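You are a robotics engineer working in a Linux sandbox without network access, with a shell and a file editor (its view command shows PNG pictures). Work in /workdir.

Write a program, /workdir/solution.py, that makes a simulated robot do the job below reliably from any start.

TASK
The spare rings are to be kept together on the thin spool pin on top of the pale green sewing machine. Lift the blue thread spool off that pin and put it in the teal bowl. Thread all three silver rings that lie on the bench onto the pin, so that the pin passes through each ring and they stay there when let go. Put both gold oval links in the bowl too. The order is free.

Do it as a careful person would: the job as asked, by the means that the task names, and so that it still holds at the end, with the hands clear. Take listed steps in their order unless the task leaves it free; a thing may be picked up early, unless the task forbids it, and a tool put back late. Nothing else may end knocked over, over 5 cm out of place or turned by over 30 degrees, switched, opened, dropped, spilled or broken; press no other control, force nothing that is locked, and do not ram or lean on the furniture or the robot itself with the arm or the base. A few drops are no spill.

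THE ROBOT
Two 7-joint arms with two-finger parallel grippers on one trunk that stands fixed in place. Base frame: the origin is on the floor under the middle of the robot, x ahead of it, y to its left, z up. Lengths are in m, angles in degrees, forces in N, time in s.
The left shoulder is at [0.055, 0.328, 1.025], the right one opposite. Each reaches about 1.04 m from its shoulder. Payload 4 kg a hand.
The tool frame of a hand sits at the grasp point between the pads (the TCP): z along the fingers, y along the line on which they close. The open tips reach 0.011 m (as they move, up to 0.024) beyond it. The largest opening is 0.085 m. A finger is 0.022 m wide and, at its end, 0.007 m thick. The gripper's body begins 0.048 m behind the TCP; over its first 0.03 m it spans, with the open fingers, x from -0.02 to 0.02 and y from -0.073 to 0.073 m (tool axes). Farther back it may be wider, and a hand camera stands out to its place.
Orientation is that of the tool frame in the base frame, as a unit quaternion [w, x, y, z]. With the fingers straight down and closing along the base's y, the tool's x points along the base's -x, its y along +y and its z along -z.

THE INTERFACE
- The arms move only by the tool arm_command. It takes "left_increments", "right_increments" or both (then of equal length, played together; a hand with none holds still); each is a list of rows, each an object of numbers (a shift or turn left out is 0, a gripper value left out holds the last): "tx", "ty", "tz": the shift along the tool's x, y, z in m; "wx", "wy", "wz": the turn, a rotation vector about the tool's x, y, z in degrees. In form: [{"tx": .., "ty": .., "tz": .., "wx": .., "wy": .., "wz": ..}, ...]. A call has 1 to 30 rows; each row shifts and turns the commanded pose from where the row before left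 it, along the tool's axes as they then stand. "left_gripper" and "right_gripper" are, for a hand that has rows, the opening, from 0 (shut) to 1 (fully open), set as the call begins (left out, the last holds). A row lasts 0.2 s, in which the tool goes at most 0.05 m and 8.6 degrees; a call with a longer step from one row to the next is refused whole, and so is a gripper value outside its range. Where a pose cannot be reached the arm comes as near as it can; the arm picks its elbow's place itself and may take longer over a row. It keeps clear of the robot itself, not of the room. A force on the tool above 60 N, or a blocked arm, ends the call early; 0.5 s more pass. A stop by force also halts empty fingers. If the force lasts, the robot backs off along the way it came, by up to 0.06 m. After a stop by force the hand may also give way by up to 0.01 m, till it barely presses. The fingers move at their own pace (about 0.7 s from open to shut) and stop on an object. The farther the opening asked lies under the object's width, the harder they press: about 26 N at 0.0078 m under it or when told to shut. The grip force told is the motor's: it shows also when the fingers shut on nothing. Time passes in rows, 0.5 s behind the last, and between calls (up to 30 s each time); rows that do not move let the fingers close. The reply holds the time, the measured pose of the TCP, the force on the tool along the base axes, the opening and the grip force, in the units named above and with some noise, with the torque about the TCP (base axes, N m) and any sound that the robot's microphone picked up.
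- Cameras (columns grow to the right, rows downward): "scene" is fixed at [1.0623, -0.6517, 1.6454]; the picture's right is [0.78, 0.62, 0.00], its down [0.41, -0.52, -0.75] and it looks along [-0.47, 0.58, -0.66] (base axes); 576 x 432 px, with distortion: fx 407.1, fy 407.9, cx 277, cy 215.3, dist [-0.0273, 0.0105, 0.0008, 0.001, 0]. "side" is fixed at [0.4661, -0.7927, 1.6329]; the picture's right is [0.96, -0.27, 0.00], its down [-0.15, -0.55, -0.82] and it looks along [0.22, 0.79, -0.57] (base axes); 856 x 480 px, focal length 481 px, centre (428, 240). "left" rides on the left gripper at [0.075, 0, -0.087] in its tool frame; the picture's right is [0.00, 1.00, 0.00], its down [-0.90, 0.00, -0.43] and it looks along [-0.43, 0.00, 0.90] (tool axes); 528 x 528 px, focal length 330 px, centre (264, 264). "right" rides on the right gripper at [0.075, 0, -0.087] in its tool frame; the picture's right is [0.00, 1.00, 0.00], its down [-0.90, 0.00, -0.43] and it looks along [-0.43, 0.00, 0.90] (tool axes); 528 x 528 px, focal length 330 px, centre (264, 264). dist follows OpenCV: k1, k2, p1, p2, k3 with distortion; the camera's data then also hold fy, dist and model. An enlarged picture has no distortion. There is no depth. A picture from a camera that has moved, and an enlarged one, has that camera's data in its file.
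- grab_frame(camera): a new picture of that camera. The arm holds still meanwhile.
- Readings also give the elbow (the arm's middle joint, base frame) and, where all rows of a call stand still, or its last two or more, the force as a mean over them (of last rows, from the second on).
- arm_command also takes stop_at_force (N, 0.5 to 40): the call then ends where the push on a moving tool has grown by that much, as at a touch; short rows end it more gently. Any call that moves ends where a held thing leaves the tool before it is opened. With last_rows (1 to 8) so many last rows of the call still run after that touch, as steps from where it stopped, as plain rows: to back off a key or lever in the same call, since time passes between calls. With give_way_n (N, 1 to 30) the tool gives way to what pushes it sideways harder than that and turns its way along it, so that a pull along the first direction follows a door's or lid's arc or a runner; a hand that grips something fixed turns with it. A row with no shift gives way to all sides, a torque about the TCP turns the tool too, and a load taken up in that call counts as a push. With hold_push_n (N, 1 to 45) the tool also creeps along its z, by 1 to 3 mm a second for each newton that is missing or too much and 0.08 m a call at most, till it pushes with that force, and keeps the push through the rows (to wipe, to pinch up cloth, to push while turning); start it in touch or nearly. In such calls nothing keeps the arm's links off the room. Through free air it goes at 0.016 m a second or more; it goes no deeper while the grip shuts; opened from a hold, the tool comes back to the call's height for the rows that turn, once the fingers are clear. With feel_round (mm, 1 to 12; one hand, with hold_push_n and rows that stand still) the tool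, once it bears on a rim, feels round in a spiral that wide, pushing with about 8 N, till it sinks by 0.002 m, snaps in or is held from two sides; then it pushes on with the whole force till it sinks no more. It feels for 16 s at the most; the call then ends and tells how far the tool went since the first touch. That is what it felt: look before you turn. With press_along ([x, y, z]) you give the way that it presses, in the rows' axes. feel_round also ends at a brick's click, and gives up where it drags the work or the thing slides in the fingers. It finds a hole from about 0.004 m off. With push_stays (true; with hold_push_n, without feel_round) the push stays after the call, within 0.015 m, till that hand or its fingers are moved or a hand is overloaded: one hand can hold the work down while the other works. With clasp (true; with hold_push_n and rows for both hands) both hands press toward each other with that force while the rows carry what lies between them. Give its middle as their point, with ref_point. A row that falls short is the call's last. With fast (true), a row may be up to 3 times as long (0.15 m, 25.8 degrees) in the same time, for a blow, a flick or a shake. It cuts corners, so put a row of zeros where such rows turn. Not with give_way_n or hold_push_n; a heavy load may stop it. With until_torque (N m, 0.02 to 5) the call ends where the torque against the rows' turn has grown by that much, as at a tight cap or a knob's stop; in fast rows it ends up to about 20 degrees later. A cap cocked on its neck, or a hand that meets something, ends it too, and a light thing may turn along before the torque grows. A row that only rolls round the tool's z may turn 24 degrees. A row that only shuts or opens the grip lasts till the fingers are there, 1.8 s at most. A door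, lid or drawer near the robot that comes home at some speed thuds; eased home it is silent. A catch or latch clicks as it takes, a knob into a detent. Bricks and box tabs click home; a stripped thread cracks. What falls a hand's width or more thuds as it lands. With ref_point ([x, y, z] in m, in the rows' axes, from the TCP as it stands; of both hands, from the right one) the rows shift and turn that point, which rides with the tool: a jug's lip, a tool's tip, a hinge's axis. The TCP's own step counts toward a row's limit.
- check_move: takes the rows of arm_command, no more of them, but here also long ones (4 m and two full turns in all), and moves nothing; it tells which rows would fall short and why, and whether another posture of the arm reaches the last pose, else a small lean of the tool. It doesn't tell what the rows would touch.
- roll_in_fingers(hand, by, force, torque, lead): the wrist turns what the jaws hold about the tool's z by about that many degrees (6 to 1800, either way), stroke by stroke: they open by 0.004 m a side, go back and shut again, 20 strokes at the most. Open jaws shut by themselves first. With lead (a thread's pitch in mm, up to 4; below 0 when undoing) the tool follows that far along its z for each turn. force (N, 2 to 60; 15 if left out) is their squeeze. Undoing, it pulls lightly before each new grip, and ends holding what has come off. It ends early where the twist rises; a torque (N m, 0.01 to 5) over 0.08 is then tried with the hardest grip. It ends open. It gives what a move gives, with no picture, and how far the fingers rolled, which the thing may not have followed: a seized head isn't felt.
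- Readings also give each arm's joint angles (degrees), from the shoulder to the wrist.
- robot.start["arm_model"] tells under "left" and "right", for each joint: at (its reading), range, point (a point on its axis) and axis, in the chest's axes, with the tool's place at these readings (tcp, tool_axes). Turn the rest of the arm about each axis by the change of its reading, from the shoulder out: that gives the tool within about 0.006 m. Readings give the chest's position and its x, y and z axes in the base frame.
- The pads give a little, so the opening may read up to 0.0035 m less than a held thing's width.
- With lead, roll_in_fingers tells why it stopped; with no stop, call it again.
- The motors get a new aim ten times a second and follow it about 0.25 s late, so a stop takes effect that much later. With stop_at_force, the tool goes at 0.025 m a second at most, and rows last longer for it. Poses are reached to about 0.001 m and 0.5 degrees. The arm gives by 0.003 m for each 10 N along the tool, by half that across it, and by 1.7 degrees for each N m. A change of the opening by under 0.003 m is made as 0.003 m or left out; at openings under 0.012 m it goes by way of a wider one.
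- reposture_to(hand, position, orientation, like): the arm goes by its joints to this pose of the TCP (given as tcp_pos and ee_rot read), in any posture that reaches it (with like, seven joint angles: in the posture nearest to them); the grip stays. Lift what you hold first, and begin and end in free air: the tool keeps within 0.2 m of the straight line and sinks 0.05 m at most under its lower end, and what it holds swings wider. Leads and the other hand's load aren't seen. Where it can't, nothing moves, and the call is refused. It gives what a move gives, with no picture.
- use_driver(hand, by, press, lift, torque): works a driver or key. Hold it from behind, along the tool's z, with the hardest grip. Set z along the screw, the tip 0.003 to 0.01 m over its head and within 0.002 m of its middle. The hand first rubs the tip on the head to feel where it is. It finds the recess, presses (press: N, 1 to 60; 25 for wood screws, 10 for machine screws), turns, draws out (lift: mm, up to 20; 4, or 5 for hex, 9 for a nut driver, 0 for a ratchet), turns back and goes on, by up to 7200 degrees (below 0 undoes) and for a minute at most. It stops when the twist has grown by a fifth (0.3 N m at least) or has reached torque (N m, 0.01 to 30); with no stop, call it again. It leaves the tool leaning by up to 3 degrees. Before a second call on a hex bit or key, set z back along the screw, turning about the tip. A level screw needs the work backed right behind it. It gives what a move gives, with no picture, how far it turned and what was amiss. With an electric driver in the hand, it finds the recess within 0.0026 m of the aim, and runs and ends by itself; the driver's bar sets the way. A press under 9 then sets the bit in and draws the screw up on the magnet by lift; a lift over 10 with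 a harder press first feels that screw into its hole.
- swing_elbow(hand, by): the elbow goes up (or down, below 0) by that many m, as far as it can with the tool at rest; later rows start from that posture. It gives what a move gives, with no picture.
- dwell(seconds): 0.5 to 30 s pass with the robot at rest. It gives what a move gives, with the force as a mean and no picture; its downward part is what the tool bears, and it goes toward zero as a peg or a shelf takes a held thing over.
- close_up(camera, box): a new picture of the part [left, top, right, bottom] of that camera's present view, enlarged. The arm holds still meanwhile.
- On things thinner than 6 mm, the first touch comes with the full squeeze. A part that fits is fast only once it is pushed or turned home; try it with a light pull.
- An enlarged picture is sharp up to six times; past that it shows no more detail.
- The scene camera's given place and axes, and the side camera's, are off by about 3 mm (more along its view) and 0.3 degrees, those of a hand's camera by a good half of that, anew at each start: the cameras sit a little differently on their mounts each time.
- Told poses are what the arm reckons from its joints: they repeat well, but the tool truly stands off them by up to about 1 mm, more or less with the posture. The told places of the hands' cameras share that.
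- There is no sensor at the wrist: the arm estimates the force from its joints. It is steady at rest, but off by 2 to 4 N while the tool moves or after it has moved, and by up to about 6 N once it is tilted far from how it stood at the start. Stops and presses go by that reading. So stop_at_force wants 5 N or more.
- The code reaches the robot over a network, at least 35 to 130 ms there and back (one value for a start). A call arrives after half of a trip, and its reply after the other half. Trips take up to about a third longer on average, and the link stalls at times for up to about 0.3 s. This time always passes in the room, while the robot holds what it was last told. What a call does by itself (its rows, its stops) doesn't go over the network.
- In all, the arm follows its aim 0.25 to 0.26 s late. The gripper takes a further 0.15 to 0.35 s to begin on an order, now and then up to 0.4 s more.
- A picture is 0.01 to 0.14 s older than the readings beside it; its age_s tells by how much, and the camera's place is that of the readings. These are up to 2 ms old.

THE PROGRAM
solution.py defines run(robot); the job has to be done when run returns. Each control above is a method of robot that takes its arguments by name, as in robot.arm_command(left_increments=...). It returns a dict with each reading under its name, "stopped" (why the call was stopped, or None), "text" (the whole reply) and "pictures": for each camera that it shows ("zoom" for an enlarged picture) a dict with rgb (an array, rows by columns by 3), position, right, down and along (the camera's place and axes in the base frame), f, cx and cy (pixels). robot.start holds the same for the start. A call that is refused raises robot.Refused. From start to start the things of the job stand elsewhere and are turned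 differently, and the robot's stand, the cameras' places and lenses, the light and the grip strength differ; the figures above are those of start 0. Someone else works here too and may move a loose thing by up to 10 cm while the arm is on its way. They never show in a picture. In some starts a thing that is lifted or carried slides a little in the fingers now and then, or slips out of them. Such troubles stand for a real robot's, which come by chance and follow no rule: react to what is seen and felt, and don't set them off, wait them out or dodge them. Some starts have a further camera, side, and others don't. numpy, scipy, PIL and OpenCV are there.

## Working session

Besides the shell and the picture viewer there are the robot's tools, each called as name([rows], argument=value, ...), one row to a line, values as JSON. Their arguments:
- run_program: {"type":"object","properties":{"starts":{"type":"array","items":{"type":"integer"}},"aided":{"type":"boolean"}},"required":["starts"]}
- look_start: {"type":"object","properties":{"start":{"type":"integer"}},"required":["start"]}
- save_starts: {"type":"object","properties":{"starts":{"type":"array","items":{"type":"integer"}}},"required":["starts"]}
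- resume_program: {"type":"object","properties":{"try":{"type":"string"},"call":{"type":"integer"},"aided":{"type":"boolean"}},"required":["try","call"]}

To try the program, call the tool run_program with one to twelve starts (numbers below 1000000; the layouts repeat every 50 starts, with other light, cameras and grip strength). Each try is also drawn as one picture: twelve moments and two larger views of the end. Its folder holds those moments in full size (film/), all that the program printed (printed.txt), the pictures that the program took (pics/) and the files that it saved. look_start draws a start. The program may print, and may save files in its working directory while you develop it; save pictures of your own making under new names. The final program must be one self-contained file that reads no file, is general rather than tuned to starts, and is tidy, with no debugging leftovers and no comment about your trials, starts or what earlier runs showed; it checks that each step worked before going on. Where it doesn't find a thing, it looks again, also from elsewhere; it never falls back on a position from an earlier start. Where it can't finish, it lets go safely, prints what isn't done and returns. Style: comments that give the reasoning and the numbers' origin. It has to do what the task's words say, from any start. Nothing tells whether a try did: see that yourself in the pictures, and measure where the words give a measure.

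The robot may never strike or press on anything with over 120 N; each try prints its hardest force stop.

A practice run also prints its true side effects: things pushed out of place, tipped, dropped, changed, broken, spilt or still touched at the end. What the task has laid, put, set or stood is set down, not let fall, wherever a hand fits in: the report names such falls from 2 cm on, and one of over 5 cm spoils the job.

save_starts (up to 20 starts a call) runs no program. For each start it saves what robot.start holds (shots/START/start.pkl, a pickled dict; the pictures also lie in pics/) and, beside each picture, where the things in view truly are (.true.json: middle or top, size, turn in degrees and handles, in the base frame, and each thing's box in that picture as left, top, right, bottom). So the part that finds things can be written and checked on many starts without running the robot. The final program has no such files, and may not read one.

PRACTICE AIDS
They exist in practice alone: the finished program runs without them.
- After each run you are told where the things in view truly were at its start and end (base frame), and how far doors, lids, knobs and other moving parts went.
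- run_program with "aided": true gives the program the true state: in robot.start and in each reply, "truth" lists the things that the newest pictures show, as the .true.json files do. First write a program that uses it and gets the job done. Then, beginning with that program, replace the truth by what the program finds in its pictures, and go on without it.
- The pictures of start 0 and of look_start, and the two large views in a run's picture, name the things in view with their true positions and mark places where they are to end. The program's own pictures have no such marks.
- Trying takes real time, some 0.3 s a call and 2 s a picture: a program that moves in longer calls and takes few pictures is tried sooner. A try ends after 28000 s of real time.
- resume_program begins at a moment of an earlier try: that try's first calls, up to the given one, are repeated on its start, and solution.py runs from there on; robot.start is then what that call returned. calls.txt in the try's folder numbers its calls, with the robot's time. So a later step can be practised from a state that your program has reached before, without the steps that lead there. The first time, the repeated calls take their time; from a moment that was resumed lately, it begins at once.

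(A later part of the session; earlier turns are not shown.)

```bash
cd /workdir; cat shots/21/pics/000_scene.true.json; cat > tab2.py <<'E'
import json,glob,pickle,os,sys,numpy as np, collections
A=collections.defaultdict(list)
for s in sorted(int(x) for x in os.listdir('shots')):
    d=pickle.load(open(f'shots/{s}/start.pkl','rb'))
    t=json.load(open(f'shots/{s}/pics/000_scene.true.json'))['things']
    pin=[x for x in t if x['name']=='spool pin'][0]['top']
    for x in t:
        p=x.get('centre',x.get('top'))
        if p is None: print(s,x); continue
        A[x['name']].append(p)
        A[x['name']+' rel'].append(np.array(p)-pin)
    print(s,len(d['pictures']),pin,d['pictures']['scene']['position'],d['pictures']['scene']['rgb'].shape,d['pictures']['scene']['f'],d['pictures']['left']['f'],d['pictures']['left']['rgb'].shape)
for k,v in A.items(): print(k,len(v),np.min(v,0),np.max(v,0))
E
python3 tab2.py
python3 - <<'E'
from PIL import Image
for name,cam,ss in [('m1','scene',range(0,12)),('m2','scene',range(12,24))]:
    ims=[Image.open(f'/workdir/shots/{s}/pics/000_{cam}.png') for s in ss]
    W=Image.new('RGB',(576*4,432*3))
    for i,im in enumerate(ims): W.paste(im,(576*(i%4),432*(i//4)))
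    W.save(f'/tmp/{name}.png')
E
```

```text
{"time_s": 0.0, "things": [{"name": "thread spool", "centre": [0.935, -0.05, 1.092], "size": [0.032, 0.032, 0.045], "yaw": -90.0, "tilt": 1, "foot_top_z": [1.07, 1.115], "box": [121, 204, 141, 229]}, {"name": "bowl", "centre": [0.616, 0.174, 0.831], "size": [0.124, 0.118, 0.061], "yaw": -41.0, "tilt": 0, "foot_top_z": [0.8, 0.861], "box": [269, 320, 325, 372]}, {"name": "harness ring", "centre": [0.603, -0.122, 0.803], "size": [0.042, 0.042, 0.006], "yaw": -94.0, "tilt": 0, "foot_top_z": [0.8, 0.806], "box": [267, 266, 281, 276]}, {"name": "spool pin", "top": [0.935, -0.05, 1.07], "size": [0.016, 0.016], "yaw": -90.0}, {"name": "harness ring", "centre": [0.792, -0.013, 0.803], "size": [0.042, 0.042, 0.006], "yaw": 3.0, "tilt": 0, "foot_top_z": [0.8, 0.806], "box": [203, 304, 219, 317]}, {"name": "harness ring", "centre": [0.71, -0.26, 0.803], "size": [0.042, 0.042, 0.006], "yaw": 53.0, "tilt": 0, "foot_top_z": [0.8, 0.806], "box": [223, 242, 237, 251]}, {"name": "hook link", "centre": [0.702, -0.131, 0.802], "size": [0.049, 0.025, 0.004], "yaw": -60.0, "tilt": 0, "foot_top_z": [0.8, 0.804], "box": [233, 269, 246, 279]}, {"name": "hook link", "centre": [0.798, 0.183, 0.802], "size": [0.049, 0.025, 0.004], "yaw": 12.0, "tilt": 0, "foot_top_z": [0.8, 0.804], "box": [206, 371, 227, 383]}]}0 4 [0.885, -0.05, 1.07] [ 1.0623 -0.6517  1.6454] (432, 576, 3) 407.1 330.4 (528, 528, 3)
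1 4 [0.885, -0.05, 1.07] [ 0.8729 -0.6223  1.7056] (432, 576, 3) 471.2 330.4 (528, 528, 3)
2 4 [0.885, -0.1, 1.07] [ 1.0252 -1.1147  1.7612] (432, 576, 3) 555.5 330.4 (528, 528, 3)
3 4 [0.885, -0.1, 1.07] [ 0.9256 -0.4867  1.8082] (432, 576, 3) 464.7 330.4 (528, 528, 3)
4 4 [0.885, -0.05, 1.07] [ 0.7885 -0.6859  1.6584] (432, 576, 3) 427.6 330.4 (528, 528, 3)
5 4 [0.885, 0.0, 1.07] [0.7097 0.5818 1.8681] (432, 576, 3) 429.5 330.4 (528, 528, 3)
6 4 [0.885, -0.05, 1.07] [ 1.0489 -0.7987  2.0615] (432, 576, 3) 578.4 330.4 (528, 528, 3)
7 4 [0.885, 0.0, 1.07] [ 0.9256 -0.6341  1.6973] (432, 576, 3) 440.9 330.4 (528, 528, 3)
8 4 [0.885, -0.05, 1.07] [ 1.0821 -0.4973  1.7274] (432, 576, 3) 457.3 330.4 (528, 528, 3)
9 4 [0.885, -0.05, 1.07] [ 0.871  -0.6922  1.6046] (432, 576, 3) 416.2 330.4 (528, 528, 3)
10 4 [0.885, -0.05, 1.07] [0.6201 0.6215 1.7412] (432, 576, 3) 418.5 330.4 (528, 528, 3)
11 4 [0.935, 0.0, 1.07] [ 0.9439 -0.7482  1.618 ] (432, 576, 3) 391.8 330.4 (528, 528, 3)
12 4 [0.885, 0.0, 1.07] [ 0.8887 -0.7579  1.715 ] (432, 576, 3) 390.2 330.4 (528, 528, 3)
13 4 [0.935, -0.05, 1.07] [ 0.7848 -1.0067  1.9505] (432, 576, 3) 582.7 330.4 (528, 528, 3)
14 4 [0.935, 0.0, 1.07] [0.4457 0.5673 1.8008] (432, 576, 3) 404.2 330.4 (528, 528, 3)
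15 4 [0.885, -0.1, 1.07] [ 0.9584 -0.6046  1.8031] (432, 576, 3) 432.2 330.4 (528, 528, 3)
16 4 [0.885, 0.0, 1.07] [ 0.7203 -0.7723  1.5797] (432, 576, 3) 416.2 330.4 (528, 528, 3)
17 4 [0.885, -0.1, 1.07] [0.5418 0.822  1.5752] (432, 576, 3) 445.7 330.4 (528, 528, 3)
18 4 [0.935, 0.0, 1.07] [ 1.1003 -0.5708  1.7334] (432, 576, 3) 422.0 330.4 (528, 528, 3)
19 4 [0.885, -0.05, 1.07] [0.6543 0.7676 1.5845] (432, 576, 3) 404.9 330.4 (528, 528, 3)
20 4 [0.885, 0.0, 1.07] [0.8056 0.6402 1.7722] (432, 576, 3) 418.2 330.4 (528, 528, 3)
21 4 [0.935, -0.05, 1.07] [0.7825 0.7362 1.606 ] (432, 576, 3) 415.9 330.4 (528, 528, 3)
22 4 [0.661, 0.59, 1.07] [ 0.6125 -0.4723  1.8392] (432, 576, 3) 333.9 330.4 (528, 528, 3)
23 4 [0.696, 0.555, 1.07] [ 1.2426 -0.0738  1.6483] (432, 576, 3) 382.0 330.4 (528, 528, 3)
24 4 [0.935, -0.05, 1.07] [0.7399 0.6009 1.777 ] (432, 576, 3) 492.5 330.4 (528, 528, 3)
25 4 [0.935, -0.05, 1.07] [0.7928 0.5628 1.7912] (432, 576, 3) 432.7 330.4 (528, 528, 3)
26 4 [0.935, -0.1, 1.07] [0.6887 0.5733 1.8804] (432, 576, 3) 447.8 330.4 (528, 528, 3)
27 4 [0.885, 0.05, 1.07] [ 0.8078 -0.9796  1.8319] (432, 576, 3) 582.7 330.4 (528, 528, 3)
28 4 [0.661, 0.661, 1.07] [1.1795 0.2014 1.8623] (432, 576, 3) 379.3 330.4 (528, 528, 3)
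29 4 [0.885, -0.1, 1.07] [ 0.8067 -0.8612  1.6021] (432, 576, 3) 386.1 330.4 (528, 528, 3)
30 4 [0.935, -0.05, 1.07] [0.7939 0.5874 1.85  ] (432, 576, 3) 433.3 330.4 (528, 528, 3)
31 4 [0.935, -0.1, 1.07] [ 0.6521 -0.6939  1.6994] (432, 576, 3) 444.5 330.4 (528, 528, 3)
32 4 [0.885, -0.05, 1.07] [0.6207 0.782  1.5775] (432, 576, 3) 388.8 330.4 (528, 528, 3)
33 4 [0.885, -0.05, 1.07] [ 0.3373 -0.5012  1.8392] (432, 576, 3) 515.9 330.4 (528, 528, 3)
34 4 [0.885, -0.05, 1.07] [ 0.6001 -0.7193  1.6301] (432, 576, 3) 399.1 330.4 (528, 528, 3)
35 4 [0.885, -0.05, 1.07] [0.8574 0.6479 1.6544] (432, 576, 3) 432.4 330.4 (528, 528, 3)
36 4 [0.885, -0.05, 1.07] [0.6084 0.585  1.8288] (432, 576, 3) 396.1 330.4 (528, 528, 3)
37 4 [0.885, -0.1, 1.07] [ 1.0063 -0.5214  1.7362] (432, 576, 3) 464.8 330.4 (528, 528, 3)
38 4 [0.935, 0.0, 1.07] [ 0.8142 -0.6776  1.6875] (432, 576, 3) 444.2 330.4 (528, 528, 3)
39 4 [0.885, -0.05, 1.07] [0.6794 0.5825 1.8174] (432, 576, 3) 404.4 330.4 (528, 528, 3)
thread spool 40 [ 0.661 -0.1    1.092] [0.935 0.661 1.092]
thread spool rel 40 [0.    0.    0.022] [0.    0.    0.022]
bowl 40 [0.32  0.063 0.831] [0.754 0.769 0.831]
bowl rel 40 [-0.341 -0.017 -0.239] [-0.164  0.354 -0.239]
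harness ring 120 [ 0.496 -0.381  0.803] [0.949 0.617 0.803]
harness ring rel 120 [-0.36  -0.401 -0.267] [ 0.166  0.123 -0.267]
spool pin 40 [ 0.661 -0.1    1.07 ] [0.935 0.661 1.07 ]
spool pin rel 40 [0. 0. 0.] [0. 0. 0.]
hook link 80 [ 0.41  -0.295  0.802] [0.798 0.723 0.802]
hook link rel 80 [-0.359 -0.247 -0.268] [-0.052  0.331 -0.268]
presser foot lifter 2 [0.481 0.78  0.922] [0.481 0.851 0.922]
presser foot lifter rel 2 [-0.18   0.19  -0.148] [-0.18   0.19  -0.148]
sewing machine start button 1 [0.67  0.493 0.9  ] [0.67  0.493 0.9  ]
sewing machine start button rel 1 [-0.026 -0.062 -0.17 ] [-0.026 -0.062 -0.17 ]
sewing machine 1 [0.626 0.626 0.955] [0.626 0.626 0.955]
sewing machine rel 1 [-0.07   0.071 -0.115] [-0.07   0.071 -0.115]
sewing machine hand wheel 1 [0.774 0.478 1.02 ] [0.774 0.478 1.02 ]
sewing machine hand wheel rel 1 [ 0.078 -0.077 -0.05 ] [ 0.078 -0.077 -0.05 ]
```

View /tmp/m1.png

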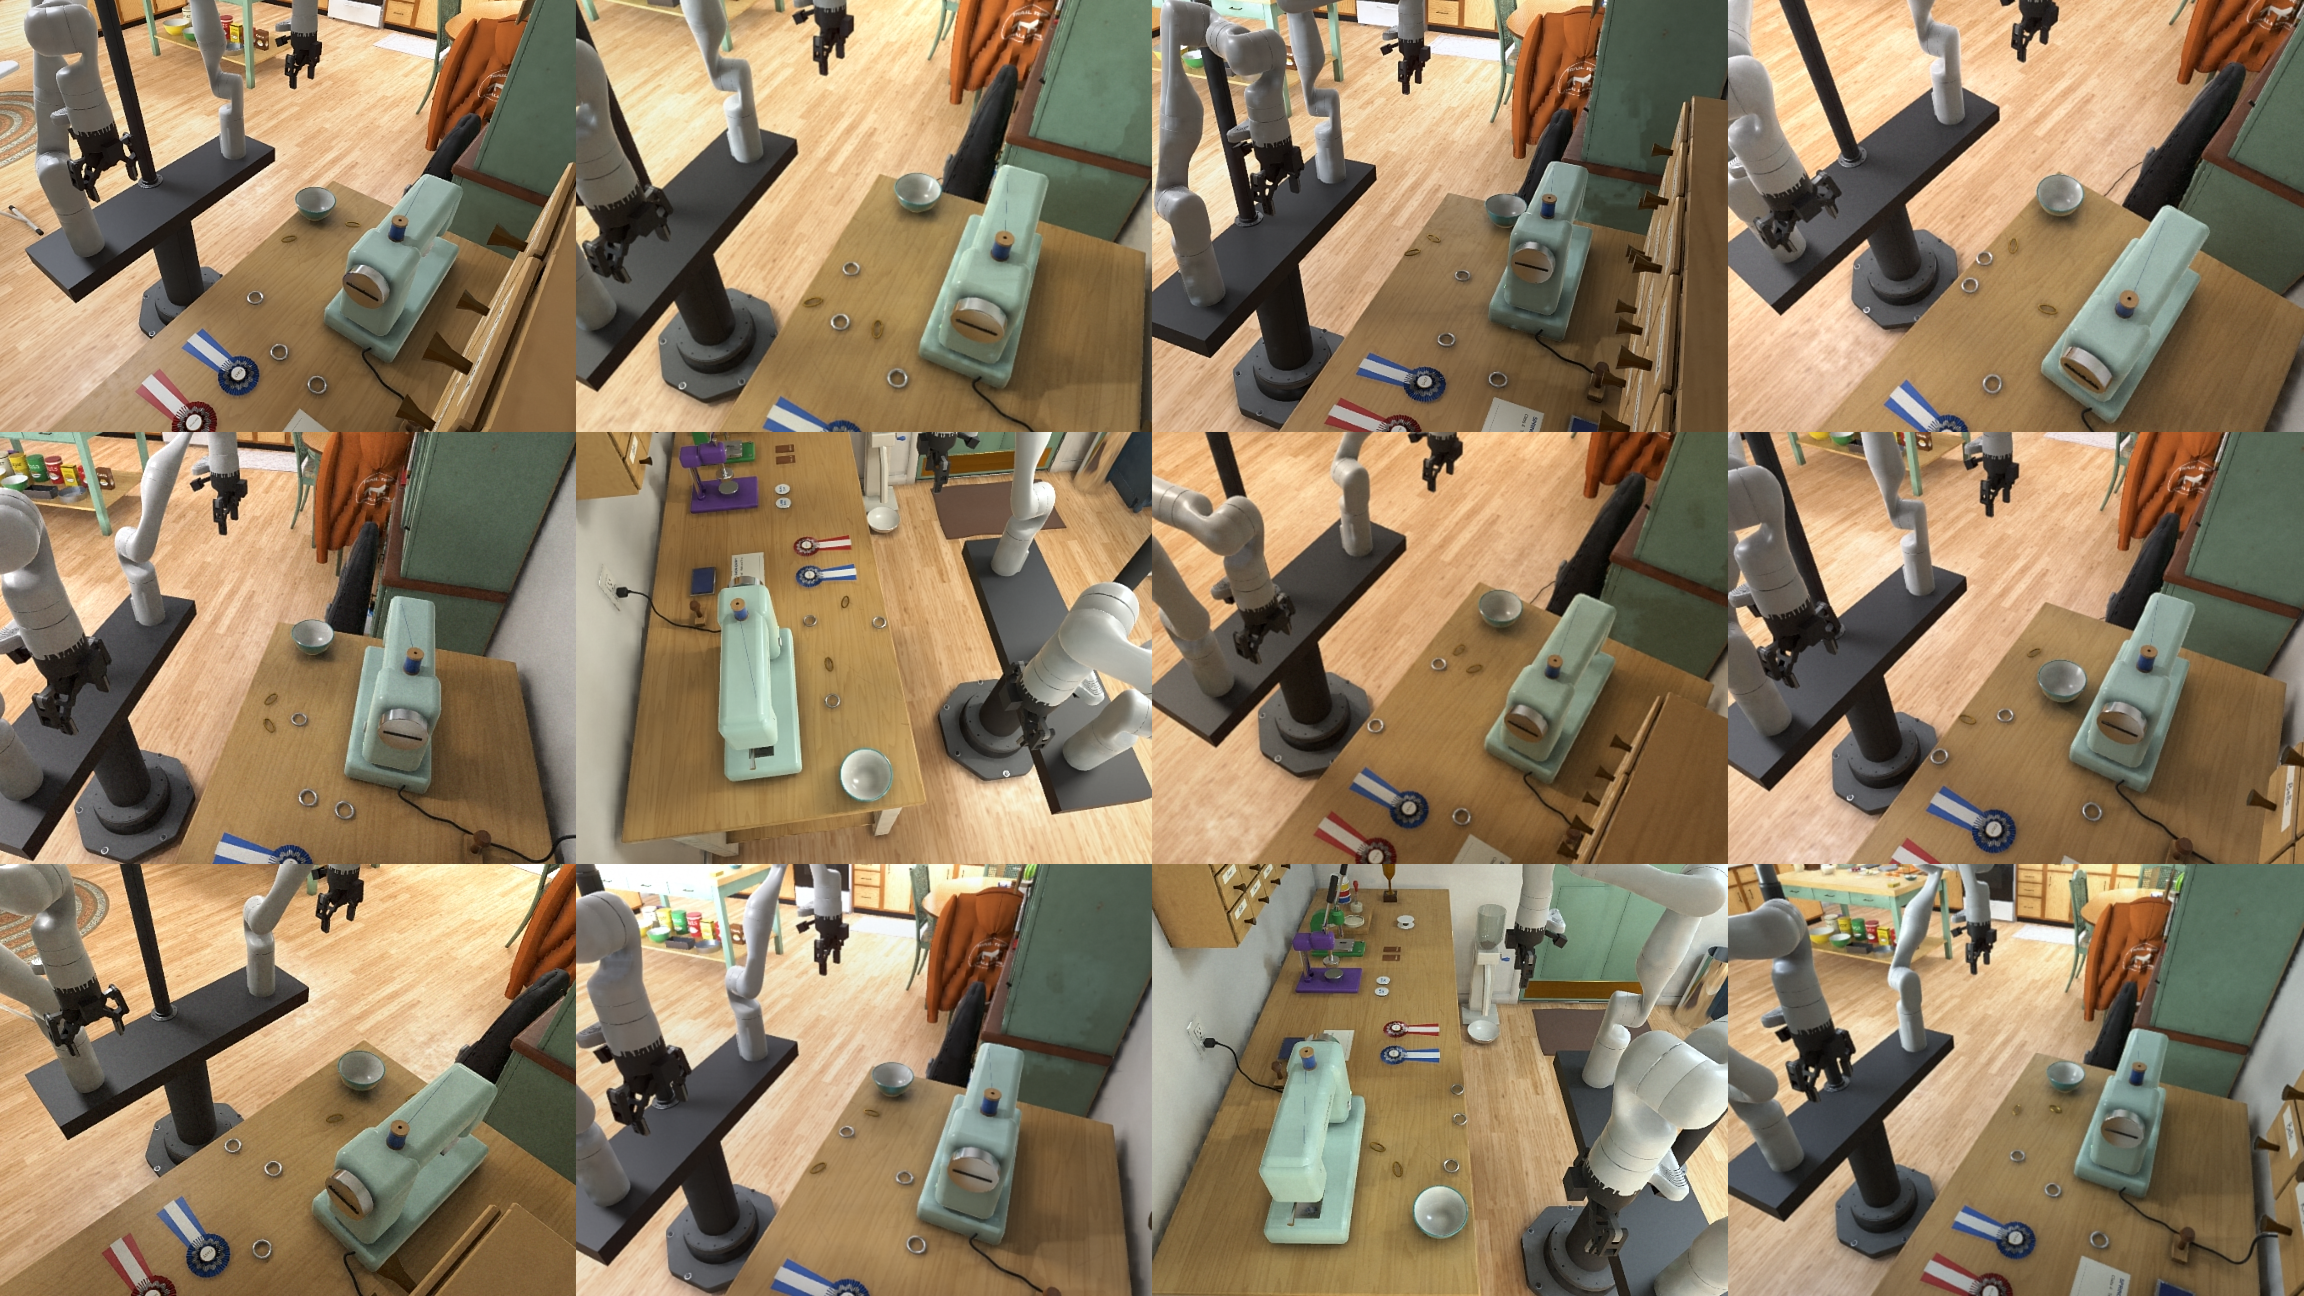

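```bash
cd /workdir; python3 - <<'E'
from PIL import Image
import json
W=Image.new('RGB',(576+856+528*2,528*3))
for i,s in enumerate([22,23,28]):
    x=0
    for c in ['scene','side','left','right']:
        im=Image.open(f'/workdir/shots/{s}/pics/000_{c}.png'); W.paste(im,(x,528*i)); x+=im.width
    for x in json.load(open(f'shots/{s}/pics/000_scene.true.json'))['things']: print(s,x)
W.save('/tmp/m.png')
E
```

```text
22 {'name': 'thread spool', 'centre': [0.661, 0.59, 1.092], 'size': [0.032, 0.032, 0.045], 'yaw': -45.0, 'tilt': 1, 'foot_top_z': [1.07, 1.115], 'box': [346, 135, 356, 151]}
22 {'name': 'bowl', 'centre': [0.337, 0.573, 0.831], 'size': [0.124, 0.118, 0.061], 'yaw': -56.0, 'tilt': 0, 'foot_top_z': [0.8, 0.861], 'box': [252, 171, 280, 195]}
22 {'name': 'harness ring', 'centre': [0.776, 0.47, 0.803], 'size': [0.042, 0.042, 0.006], 'yaw': -164.0, 'tilt': 0, 'foot_top_z': [0.8, 0.806], 'box': [360, 219, 370, 226]}
22 {'name': 'spool pin', 'top': [0.661, 0.59, 1.07], 'size': [0.016, 0.016], 'yaw': -45.0}
22 {'name': 'harness ring', 'centre': [0.827, 0.402, 0.803], 'size': [0.042, 0.042, 0.006], 'yaw': -92.0, 'tilt': 0, 'foot_top_z': [0.8, 0.806], 'box': [372, 233, 383, 242]}
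22 {'name': 'harness ring', 'centre': [0.588, 0.404, 0.803], 'size': [0.042, 0.042, 0.006], 'yaw': -38.0, 'tilt': 0, 'foot_top_z': [0.8, 0.806], 'box': [313, 223, 323, 231]}
22 {'name': 'hook link', 'centre': [0.482, 0.384, 0.802], 'size': [0.049, 0.025, 0.004], 'yaw': 160.0, 'tilt': 0, 'foot_top_z': [0.8, 0.804], 'box': [286, 224, 296, 230]}
22 {'name': 'hook link', 'centre': [0.41, 0.343, 0.802], 'size': [0.049, 0.025, 0.004], 'yaw': -132.0, 'tilt': 0, 'foot_top_z': [0.8, 0.804], 'box': [266, 228, 276, 235]}
22 {'name': 'presser foot lifter', 'centre': [0.481, 0.78, 0.922], 'handles': [[0.455, 0.808, 0.928]], 'moves': 'slides', 'axis': [0.0, 0.0, -1.0], 'now': 0.0003, 'shut_open': [0.0, 0.03]}
23 {'name': 'thread spool', 'centre': [0.696, 0.555, 1.092], 'size': [0.032, 0.032, 0.045], 'yaw': -45.0, 'tilt': 1, 'foot_top_z': [1.07, 1.115], 'box': [444, 220, 462, 243]}
23 {'name': 'bowl', 'centre': [0.358, 0.581, 0.831], 'size': [0.124, 0.118, 0.061], 'yaw': -134.0, 'tilt': 0, 'foot_top_z': [0.8, 0.861], 'box': [356, 215, 393, 245]}
23 {'name': 'harness ring', 'centre': [0.518, 0.545, 0.803], 'size': [0.042, 0.042, 0.006], 'yaw': 60.0, 'tilt': 0, 'foot_top_z': [0.8, 0.806], 'box': [381, 266, 395, 277]}
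23 {'name': 'spool pin', 'top': [0.696, 0.555, 1.07], 'size': [0.016, 0.016], 'yaw': -45.0}
23 {'name': 'harness ring', 'centre': [0.757, 0.378, 0.803], 'size': [0.042, 0.042, 0.006], 'yaw': -16.0, 'tilt': 0, 'foot_top_z': [0.8, 0.806], 'box': [375, 340, 391, 355]}
23 {'name': 'harness ring', 'centre': [0.641, 0.209, 0.803], 'size': [0.042, 0.042, 0.006], 'yaw': -28.0, 'tilt': 0, 'foot_top_z': [0.8, 0.806], 'box': [297, 323, 312, 337]}
23 {'name': 'hook link', 'centre': [0.644, 0.438, 0.802], 'size': [0.049, 0.025, 0.004], 'yaw': 148.0, 'tilt': 0, 'foot_top_z': [0.8, 0.804], 'box': [375, 303, 384, 316]}
23 {'name': 'hook link', 'centre': [0.47, 0.327, 0.802], 'size': [0.049, 0.025, 0.004], 'yaw': 148.0, 'tilt': 0, 'foot_top_z': [0.8, 0.804], 'box': [314, 272, 323, 283]}
23 {'name': 'sewing machine start button', 'centre': [0.67, 0.493, 0.9], 'handles': [[0.668, 0.491, 0.9]], 'moves': 'slides', 'axis': [0.71, 0.71, 0.0], 'now': -0.0, 'shut_open': [0.0, 0.003], 'box': [406, 282, 410, 291]}
23 {'name': 'sewing machine', 'centre': [0.626, 0.626, 0.955], 'size': [0.4, 0.18, 0.31], 'yaw': -45.0, 'tilt': 0, 'foot_top_z': [0.8, 1.11], 'box': [387, 188, 477, 349]}
23 {'name': 'sewing machine hand wheel', 'centre': [0.774, 0.478, 1.02], 'moves': 'turns', 'axis': [0.71, -0.71, 0.0], 'pivot': [0.767, 0.484, 1.02], 'now': -0.0, 'shut_open': [0.0, 360.0], 'box': [419, 264, 462, 301]}
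28 {'name': 'thread spool', 'centre': [0.661, 0.661, 1.092], 'size': [0.032, 0.032, 0.045], 'yaw': -45.0, 'tilt': 1, 'foot_top_z': [1.07, 1.115], 'box': [433, 230, 452, 250]}
28 {'name': 'bowl', 'centre': [0.32, 0.769, 0.831], 'size': [0.124, 0.118, 0.061], 'yaw': 133.0, 'tilt': 0, 'foot_top_z': [0.8, 0.861], 'box': [398, 186, 433, 216]}
28 {'name': 'harness ring', 'centre': [0.496, 0.617, 0.803], 'size': [0.042, 0.042, 0.006], 'yaw': -138.0, 'tilt': 0, 'foot_top_z': [0.8, 0.806], 'box': [377, 247, 390, 258]}
28 {'name': 'spool pin', 'top': [0.661, 0.661, 1.07], 'size': [0.016, 0.016], 'yaw': -45.0}
28 {'name': 'harness ring', 'centre': [0.556, 0.26, 0.803], 'size': [0.042, 0.042, 0.006], 'yaw': 8.0, 'tilt': 0, 'foot_top_z': [0.8, 0.806], 'box': [274, 271, 286, 283]}
28 {'name': 'harness ring', 'centre': [0.739, 0.418, 0.803], 'size': [0.042, 0.042, 0.006], 'yaw': -47.0, 'tilt': 0, 'foot_top_z': [0.8, 0.806], 'box': [332, 320, 347, 333]}
28 {'name': 'hook link', 'centre': [0.428, 0.723, 0.802], 'size': [0.049, 0.025, 0.004], 'yaw': -43.0, 'tilt': 0, 'foot_top_z': [0.8, 0.804], 'box': [403, 229, 413, 238]}
28 {'name': 'hook link', 'centre': [0.55, 0.53, 0.802], 'size': [0.049, 0.025, 0.004], 'yaw': -147.0, 'tilt': 0, 'foot_top_z': [0.8, 0.804], 'box': [356, 263, 368, 274]}
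28 {'name': 'presser foot lifter', 'centre': [0.481, 0.851, 0.922], 'handles': [[0.455, 0.879, 0.928]], 'moves': 'slides', 'axis': [0.0, 0.0, -1.0], 'now': 0.0003, 'shut_open': [0.0, 0.03]}
```

View /tmp/m.png

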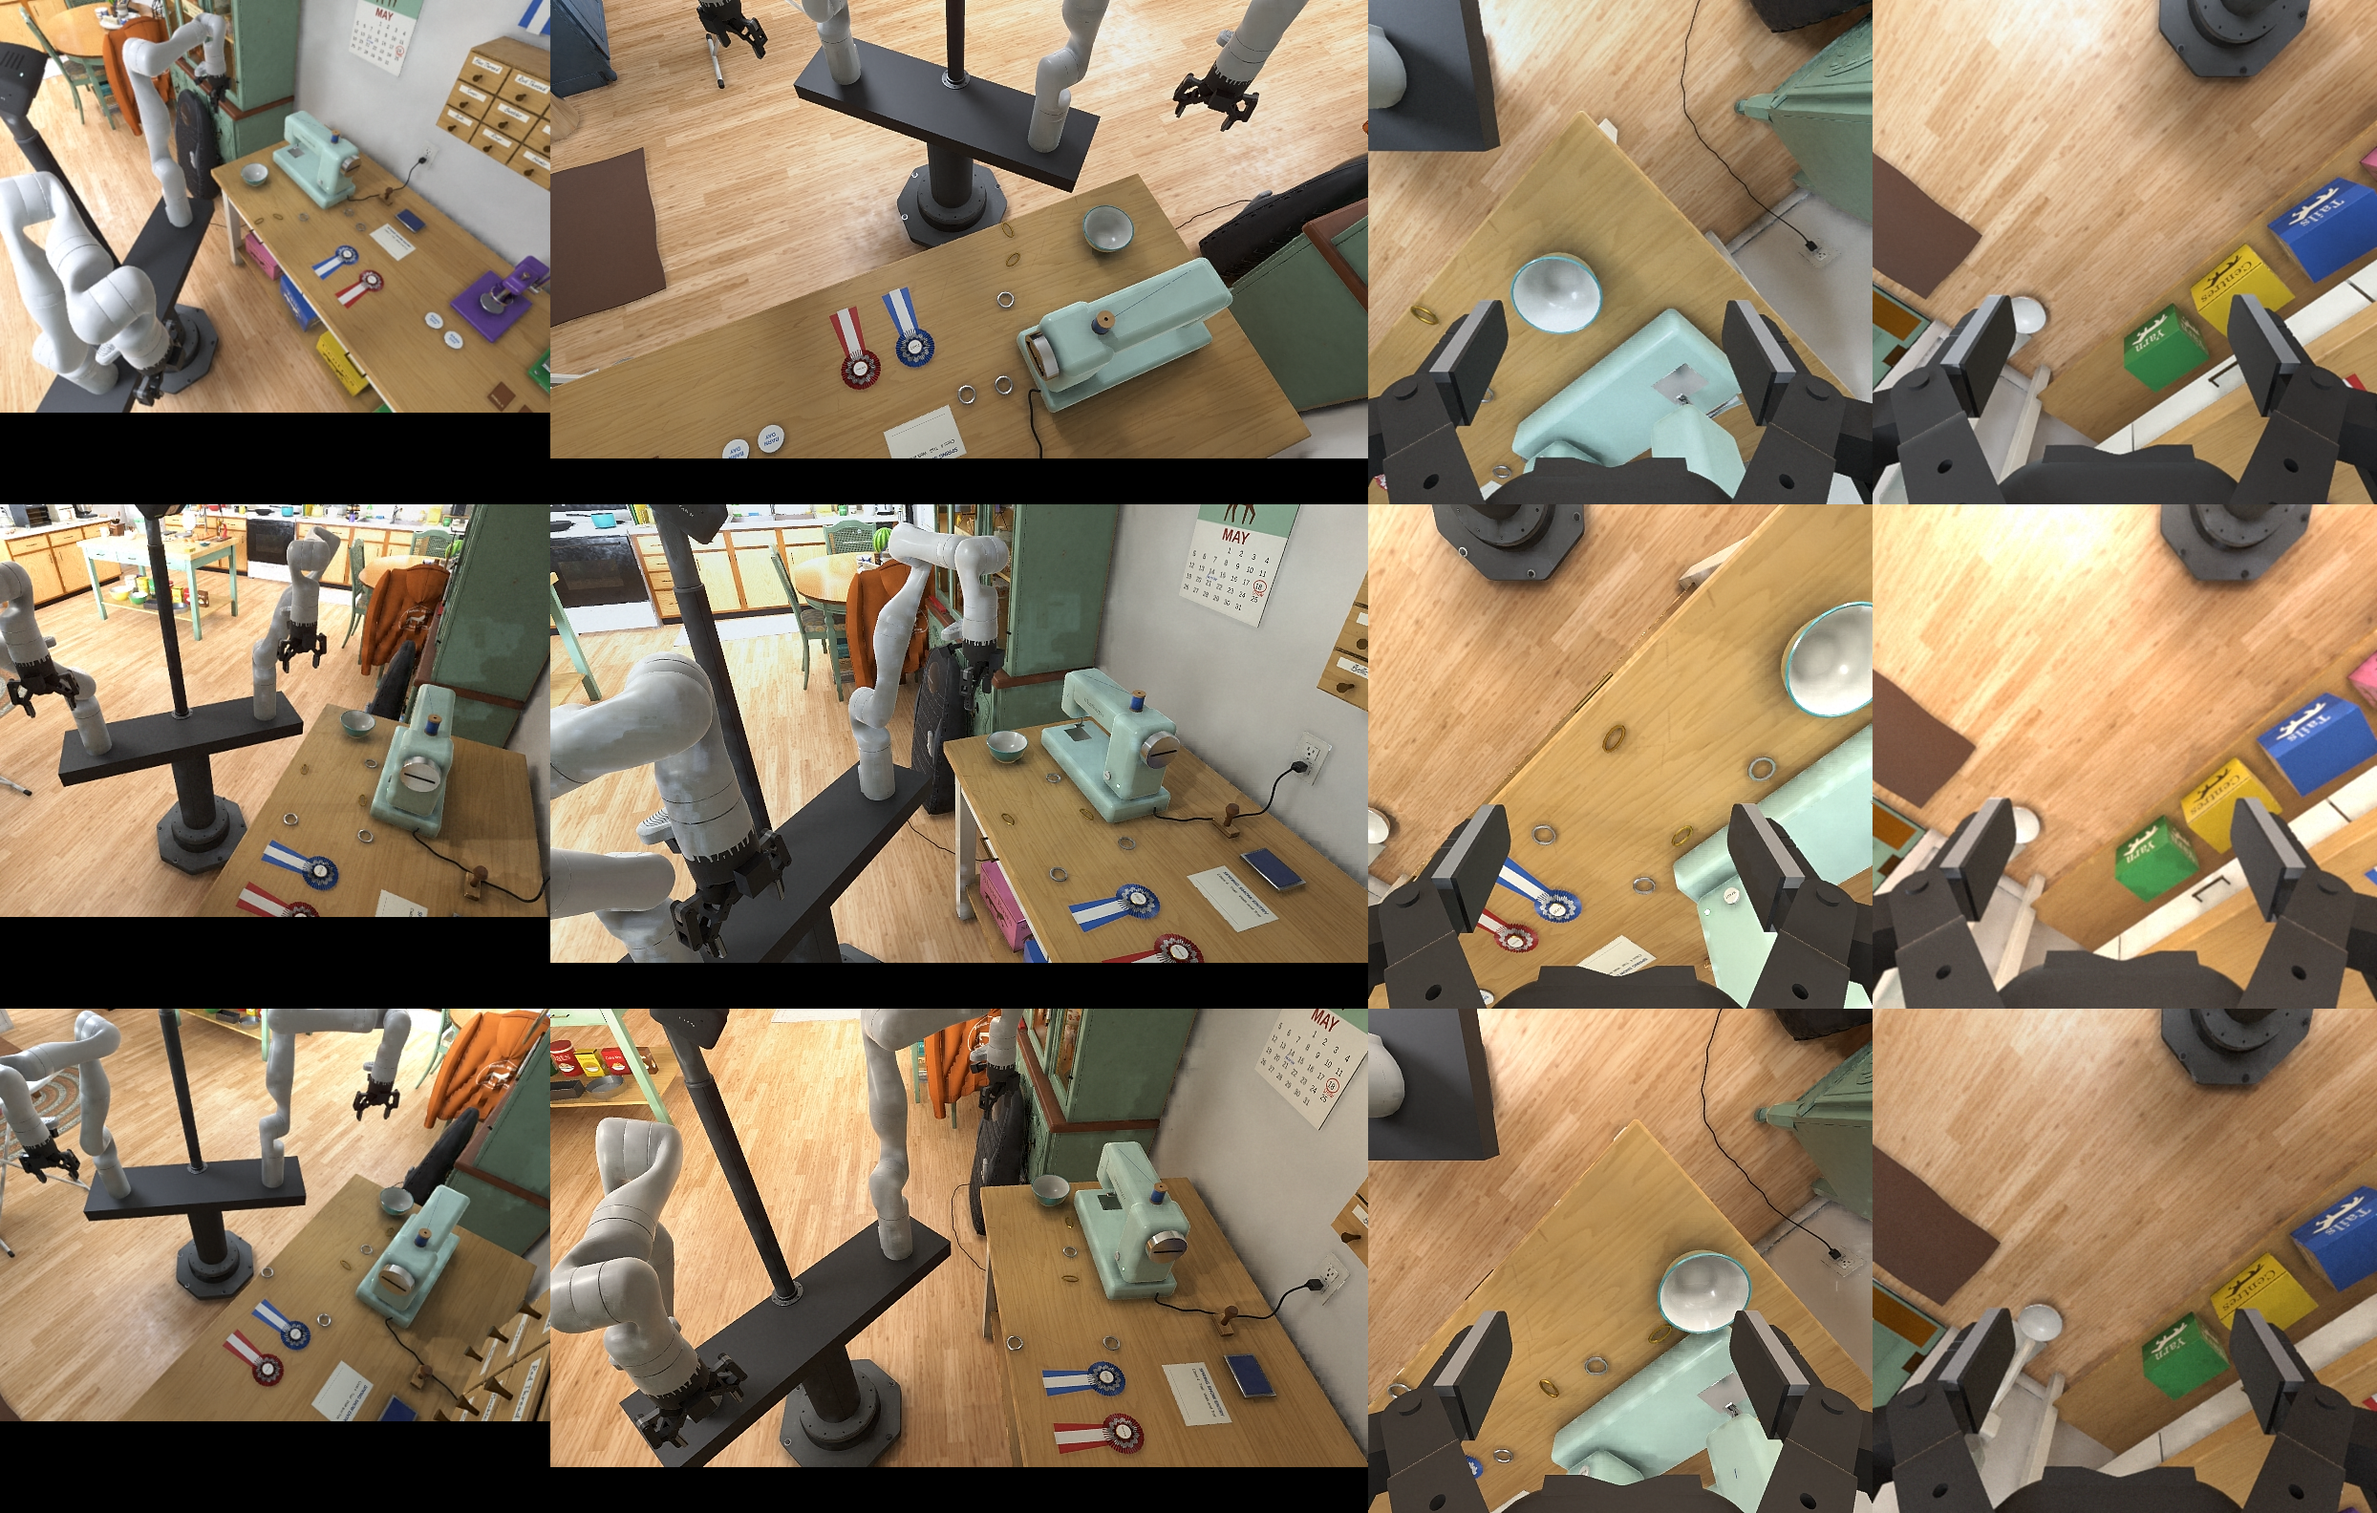

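save_starts(starts=[40,41,42,43,44,45,46,47,48,49,50,72,73,78,1001,2002,3003,4022,5023,6028])

```text
shots/40: start.pkl, pics/000_scene.true.json, pics/000_right.true.json, pics/000_left.true.json, pics/000_side.true.json
shots/41: start.pkl, pics/000_scene.true.json, pics/000_right.true.json, pics/000_left.true.json, pics/000_side.true.json
shots/42: start.pkl, pics/000_scene.true.json, pics/000_right.true.json, pics/000_left.true.json, pics/000_side.true.json
shots/43: start.pkl, pics/000_scene.true.json, pics/000_right.true.json, pics/000_left.true.json, pics/000_side.true.json
shots/44: start.pkl, pics/000_scene.true.json, pics/000_right.true.json, pics/000_left.true.json, pics/000_side.true.json
shots/45: start.pkl, pics/000_scene.true.json, pics/000_right.true.json, pics/000_left.true.json, pics/000_side.true.json
shots/46: start.pkl, pics/000_scene.true.json, pics/000_right.true.json, pics/000_left.true.json, pics/000_side.true.json
shots/47: start.pkl, pics/000_scene.true.json, pics/000_right.true.json, pics/000_left.true.json, pics/000_side.true.json
shots/48: start.pkl, pics/000_scene.true.json, pics/000_right.true.json, pics/000_left.true.json, pics/000_side.true.json
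shots/49: start.pkl, pics/000_scene.true.json, pics/000_right.true.json, pics/000_left.true.json, pics/000_side.true.json
shots/50: start.pkl, pics/000_scene.true.json, pics/000_right.true.json, pics/000_left.true.json, pics/000_side.true.json
shots/72: start.pkl, pics/000_scene.true.json, pics/000_right.true.json, pics/000_left.true.json, pics/000_side.true.json
shots/73: start.pkl, pics/000_scene.true.json, pics/000_right.true.json, pics/000_left.true.json, pics/000_side.true.json
shots/78: start.pkl, pics/000_scene.true.json, pics/000_right.true.json, pics/000_left.true.json, pics/000_side.true.json
shots/1001: start.pkl, pics/000_scene.true.json, pics/000_right.true.json, pics/000_left.true.json, pics/000_side.true.json
shots/2002: start.pkl, pics/000_scene.true.json, pics/000_right.true.json, pics/000_left.true.json, pics/000_side.true.json
shots/3003: start.pkl, pics/000_scene.true.json, pics/000_right.true.json, pics/000_left.true.json, pics/000_side.true.json
shots/4022: start.pkl, pics/000_scene.true.json, pics/000_right.true.json, pics/000_left.true.json, pics/000_side.true.json
shots/5023: start.pkl, pics/000_scene.true.json, pics/000_right.true.json, pics/000_left.true.json, pics/000_side.true.json
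shots/6028: start.pkl, pics/000_scene.true.json, pics/000_right.true.json, pics/000_left.true.json, pics/000_side.true.json
```

```bash
cd /workdir; cat > tab3.py <<'E'
import json,glob,pickle,os,sys,numpy as np, collections
from PIL import Image, ImageDraw
im=Image.new('RGB',(1100,1000),'white');D=ImageDraw.Draw(im)
def px(u,v): return (550-v*1000, 300-u*1000)
for s in sorted(int(x) for x in os.listdir('shots')):
    d=pickle.load(open(f'shots/{s}/start.pkl','rb'))
    t=json.load(open(f'shots/{s}/pics/000_scene.true.json'))['things']
    P=[x for x in t if x['name']=='spool pin'][0]; pin=np.array(P['top']); a=np.radians(P['yaw']+90)
    R=np.array([[np.cos(a),np.sin(a)],[-np.sin(a),np.cos(a)]])
    if s>=40 or P['yaw']!=-90: print(s,len(d['pictures']),pin,P['yaw'],d['pictures']['scene']['position'],d['left_tcp_pos'],d['left_ee_rot'],d['right_tcp_pos'],d['left_joint angles'])
    o=R@(-pin[:2]); x,y=px(*o); D.text((x,y),'O',fill='black')
    for x in t:
        col={'bowl':'teal','harness ring':'gray','hook link':'orange'}.get(x['name'])
        if col and s<50:
            u,v=R@(np.array(x['centre'][:2])-pin[:2]); X,Y=px(u,v); r=x['size'][0]*500
            D.ellipse([X-r,Y-r,X+r,Y+r],outline=col); D.text((X-5,Y-5),str(s),fill=col)
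D.rectangle([*px(.09,.3),*px(-.09,-.1)],outline='green')
for u in np.arange(-.6,.3,.1): D.line([px(u,.55),px(u,.5)],fill='black'); D.text(px(u,.5),'%.1f'%u,fill='black')
for v in np.arange(-.5,.6,.1): D.text(px(.28,v),'%.1f'%v,fill='black')
im.save('/tmp/lay.png')
E
python3 tab3.py
```

```text
22 4 [0.661 0.59  1.07 ] -45.0 [ 0.6125 -0.4723  1.8392] [0.1743, 0.6556, 1.1303] [0.002, 0.0, 1.0, 0.001] [0.3729, -0.3359, 1.1289] [-53.1, 3.7, 19.5, 87.4, -1.4, 89.0, -107.3]
23 4 [0.696 0.555 1.07 ] -45.0 [ 1.2426 -0.0738  1.6483] [0.3737, 0.3353, 1.1293] [0.001, 0.0, 1.0, 0.0] [0.3735, -0.3353, 1.1291] [102.9, -26.1, 71.0, 92.9, 24.7, 95.5, 148.8]
28 4 [0.661 0.661 1.07 ] -45.0 [1.1795 0.2014 1.8623] [0.1738, 0.6578, 1.1295] [0.0, -0.001, 1.0, -0.001] [0.3735, -0.3353, 1.1291] [-25.5, 4.8, 50.9, 87.7, -3.7, 89.3, -103.7]
40 4 [ 0.935 -0.05   1.07 ] -90.0 [ 0.9569 -0.6516  1.6553] [0.3737, 0.3346, 1.1288] [0.001, 0.001, 1.0, -0.003] [0.3732, -0.335, 1.129] [-108.5, -19.6, -78.5, 90.0, -19.5, 93.9, -150.5]
41 4 [0.885 0.    1.07 ] -90.0 [ 0.7221 -0.4807  1.8533] [0.3735, 0.3349, 1.1292] [0.0, 0.002, 1.0, -0.001] [0.3733, -0.3353, 1.1292] [-108.5, -19.7, -78.4, 89.9, -19.4, 94.0, -150.4]
42 4 [ 0.885 -0.1    1.07 ] -90.0 [0.832  0.5188 1.8523] [0.3738, 0.335, 1.1296] [0.001, 0.001, 1.0, 0.0] [0.3735, -0.3352, 1.1297] [-108.4, -19.7, -78.3, 89.8, -19.4, 93.9, -150.6]
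43 4 [ 0.885 -0.05   1.07 ] -90.0 [ 1.0372 -0.6497  1.717 ] [0.3738, 0.3356, 1.1294] [0.001, 0.0, 1.0, 0.0] [0.3728, -0.3357, 1.1286] [-109.7, -21.9, -76.4, 89.9, -21.4, 95.1, -147.7]
44 4 [ 0.885 -0.05   1.07 ] -90.0 [ 0.9215 -0.5252  1.8771] [0.3734, 0.3354, 1.1295] [0.0, 0.0, 1.0, 0.0] [0.3735, -0.3354, 1.1293] [-64.3, 34.4, -109.6, 89.8, 32.8, 101.1, 138.0]
45 4 [0.885 0.    1.07 ] -90.0 [ 0.617  -0.5571  1.8791] [0.3732, 0.3352, 1.1298] [0.001, -0.002, 1.0, 0.001] [0.3736, -0.3345, 1.1292] [-64.4, 34.2, -109.6, 89.9, 32.8, 100.9, 137.9]
46 4 [ 0.885 -0.05   1.07 ] -90.0 [0.8595 0.5733 1.7932] [0.3733, 0.3356, 1.1301] [0.001, 0.001, 1.0, 0.0] [0.3735, -0.335, 1.1294] [-108.4, -19.6, -78.3, 89.8, -19.3, 94.0, -150.5]
47 4 [ 0.885 -0.05   1.07 ] -90.0 [0.8631 0.6342 1.7209] [0.3739, 0.3362, 1.1299] [0.001, -0.002, 1.0, 0.002] [0.3737, -0.3354, 1.1292] [-108.5, -19.8, -78.3, 89.8, -19.3, 94.0, -150.7]
48 4 [ 0.885 -0.05   1.07 ] -90.0 [ 0.9048 -0.5168  1.8101] [0.3741, 0.336, 1.1296] [0.001, -0.001, 1.0, 0.0] [0.3735, -0.3356, 1.1293] [-108.0, -18.2, -79.8, 89.8, -18.0, 93.3, -152.5]
49 4 [ 0.935 -0.05   1.07 ] -90.0 [ 1.1204 -0.9202  1.831 ] [0.3739, 0.3353, 1.1294] [0.001, 0.0, 1.0, 0.0] [0.3732, -0.3353, 1.1293] [-109.5, -21.7, -76.6, 89.8, -21.2, 95.0, -148.0]
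50 4 [ 0.885 -0.05   1.07 ] -90.0 [ 0.642  -0.8398  1.5712] [0.3741, 0.3354, 1.1292] [0.001, 0.0, 1.0, 0.0] [0.3736, -0.3355, 1.1294] [-70.1, 25.6, -102.1, 89.8, 25.2, 95.3, 149.3]
72 4 [0.661 0.59  1.07 ] -45.0 [1.2222 0.1389 1.7604] [0.1741, 0.6566, 1.1289] [0.0, 0.001, 1.0, -0.001] [0.3735, -0.3358, 1.1297] [-55.0, 4.1, 17.5, 87.2, -1.2, 89.0, -107.4]
73 4 [0.696 0.555 1.07 ] -45.0 [1.1463 0.2794 1.8381] [0.3735, 0.3353, 1.1297] [0.0, 0.0, 1.0, 0.0] [0.3733, -0.3355, 1.1291] [112.2, -36.9, 63.9, 92.7, 33.6, 103.0, 134.8]
78 4 [0.661 0.661 1.07 ] -45.0 [1.1117 0.0277 1.8869] [0.1637, 0.6553, 1.1294] [0.0, 0.0, 1.0, 0.0] [0.3739, -0.3359, 1.1293] [-95.3, 4.8, -25.1, 86.7, 2.0, 89.0, -109.8]
1001 4 [ 0.885 -0.05   1.07 ] -90.0 [0.6787 0.5524 1.833 ] [0.3738, 0.3356, 1.1291] [0.0, 0.0, 1.0, 0.0] [0.3734, -0.3356, 1.1293] [105.9, -29.6, 68.9, 92.9, 27.8, 97.7, 144.1]
2002 4 [ 0.885 -0.1    1.07 ] -90.0 [ 1.0598 -0.6825  1.6875] [0.3736, 0.3347, 1.1292] [0.0, 0.001, 1.0, 0.0] [0.3741, -0.3354, 1.1295] [-109.5, -21.7, -76.6, 89.9, -21.2, 95.0, -148.0]
3003 4 [ 0.885 -0.1    1.07 ] -90.0 [ 0.998  -0.6915  1.5446] [0.3737, 0.3356, 1.1293] [0.0, -0.001, 1.0, 0.0] [0.3737, -0.3353, 1.1294] [103.6, -27.0, 70.5, 92.8, 25.5, 96.1, 147.6]
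4022 4 [0.661 0.59  1.07 ] -45.0 [ 0.7556 -0.4275  1.8251] [0.1744, 0.6552, 1.1299] [0.001, -0.001, 1.0, 0.0] [0.3738, -0.3353, 1.1294] [-40.4, 3.8, 33.4, 87.7, -2.2, 89.1, -106.3]
5023 4 [0.696 0.555 1.07 ] -45.0 [1.1423 0.0423 1.8197] [0.3736, 0.3355, 1.1294] [0.0, 0.0, 1.0, 0.0] [0.3736, -0.3355, 1.1292] [-72.3, 21.9, -98.8, 89.8, 21.7, 93.4, 154.1]
6028 4 [0.661 0.661 1.07 ] -45.0 [ 0.9907 -0.0479  1.9575] [0.1634, 0.6587, 1.1294] [0.0, 0.0, 1.0, 0.0] [0.3735, -0.3356, 1.1292] [-74.1, 4.2, -1.4, 86.8, 0.1, 89.0, -107.4]
```

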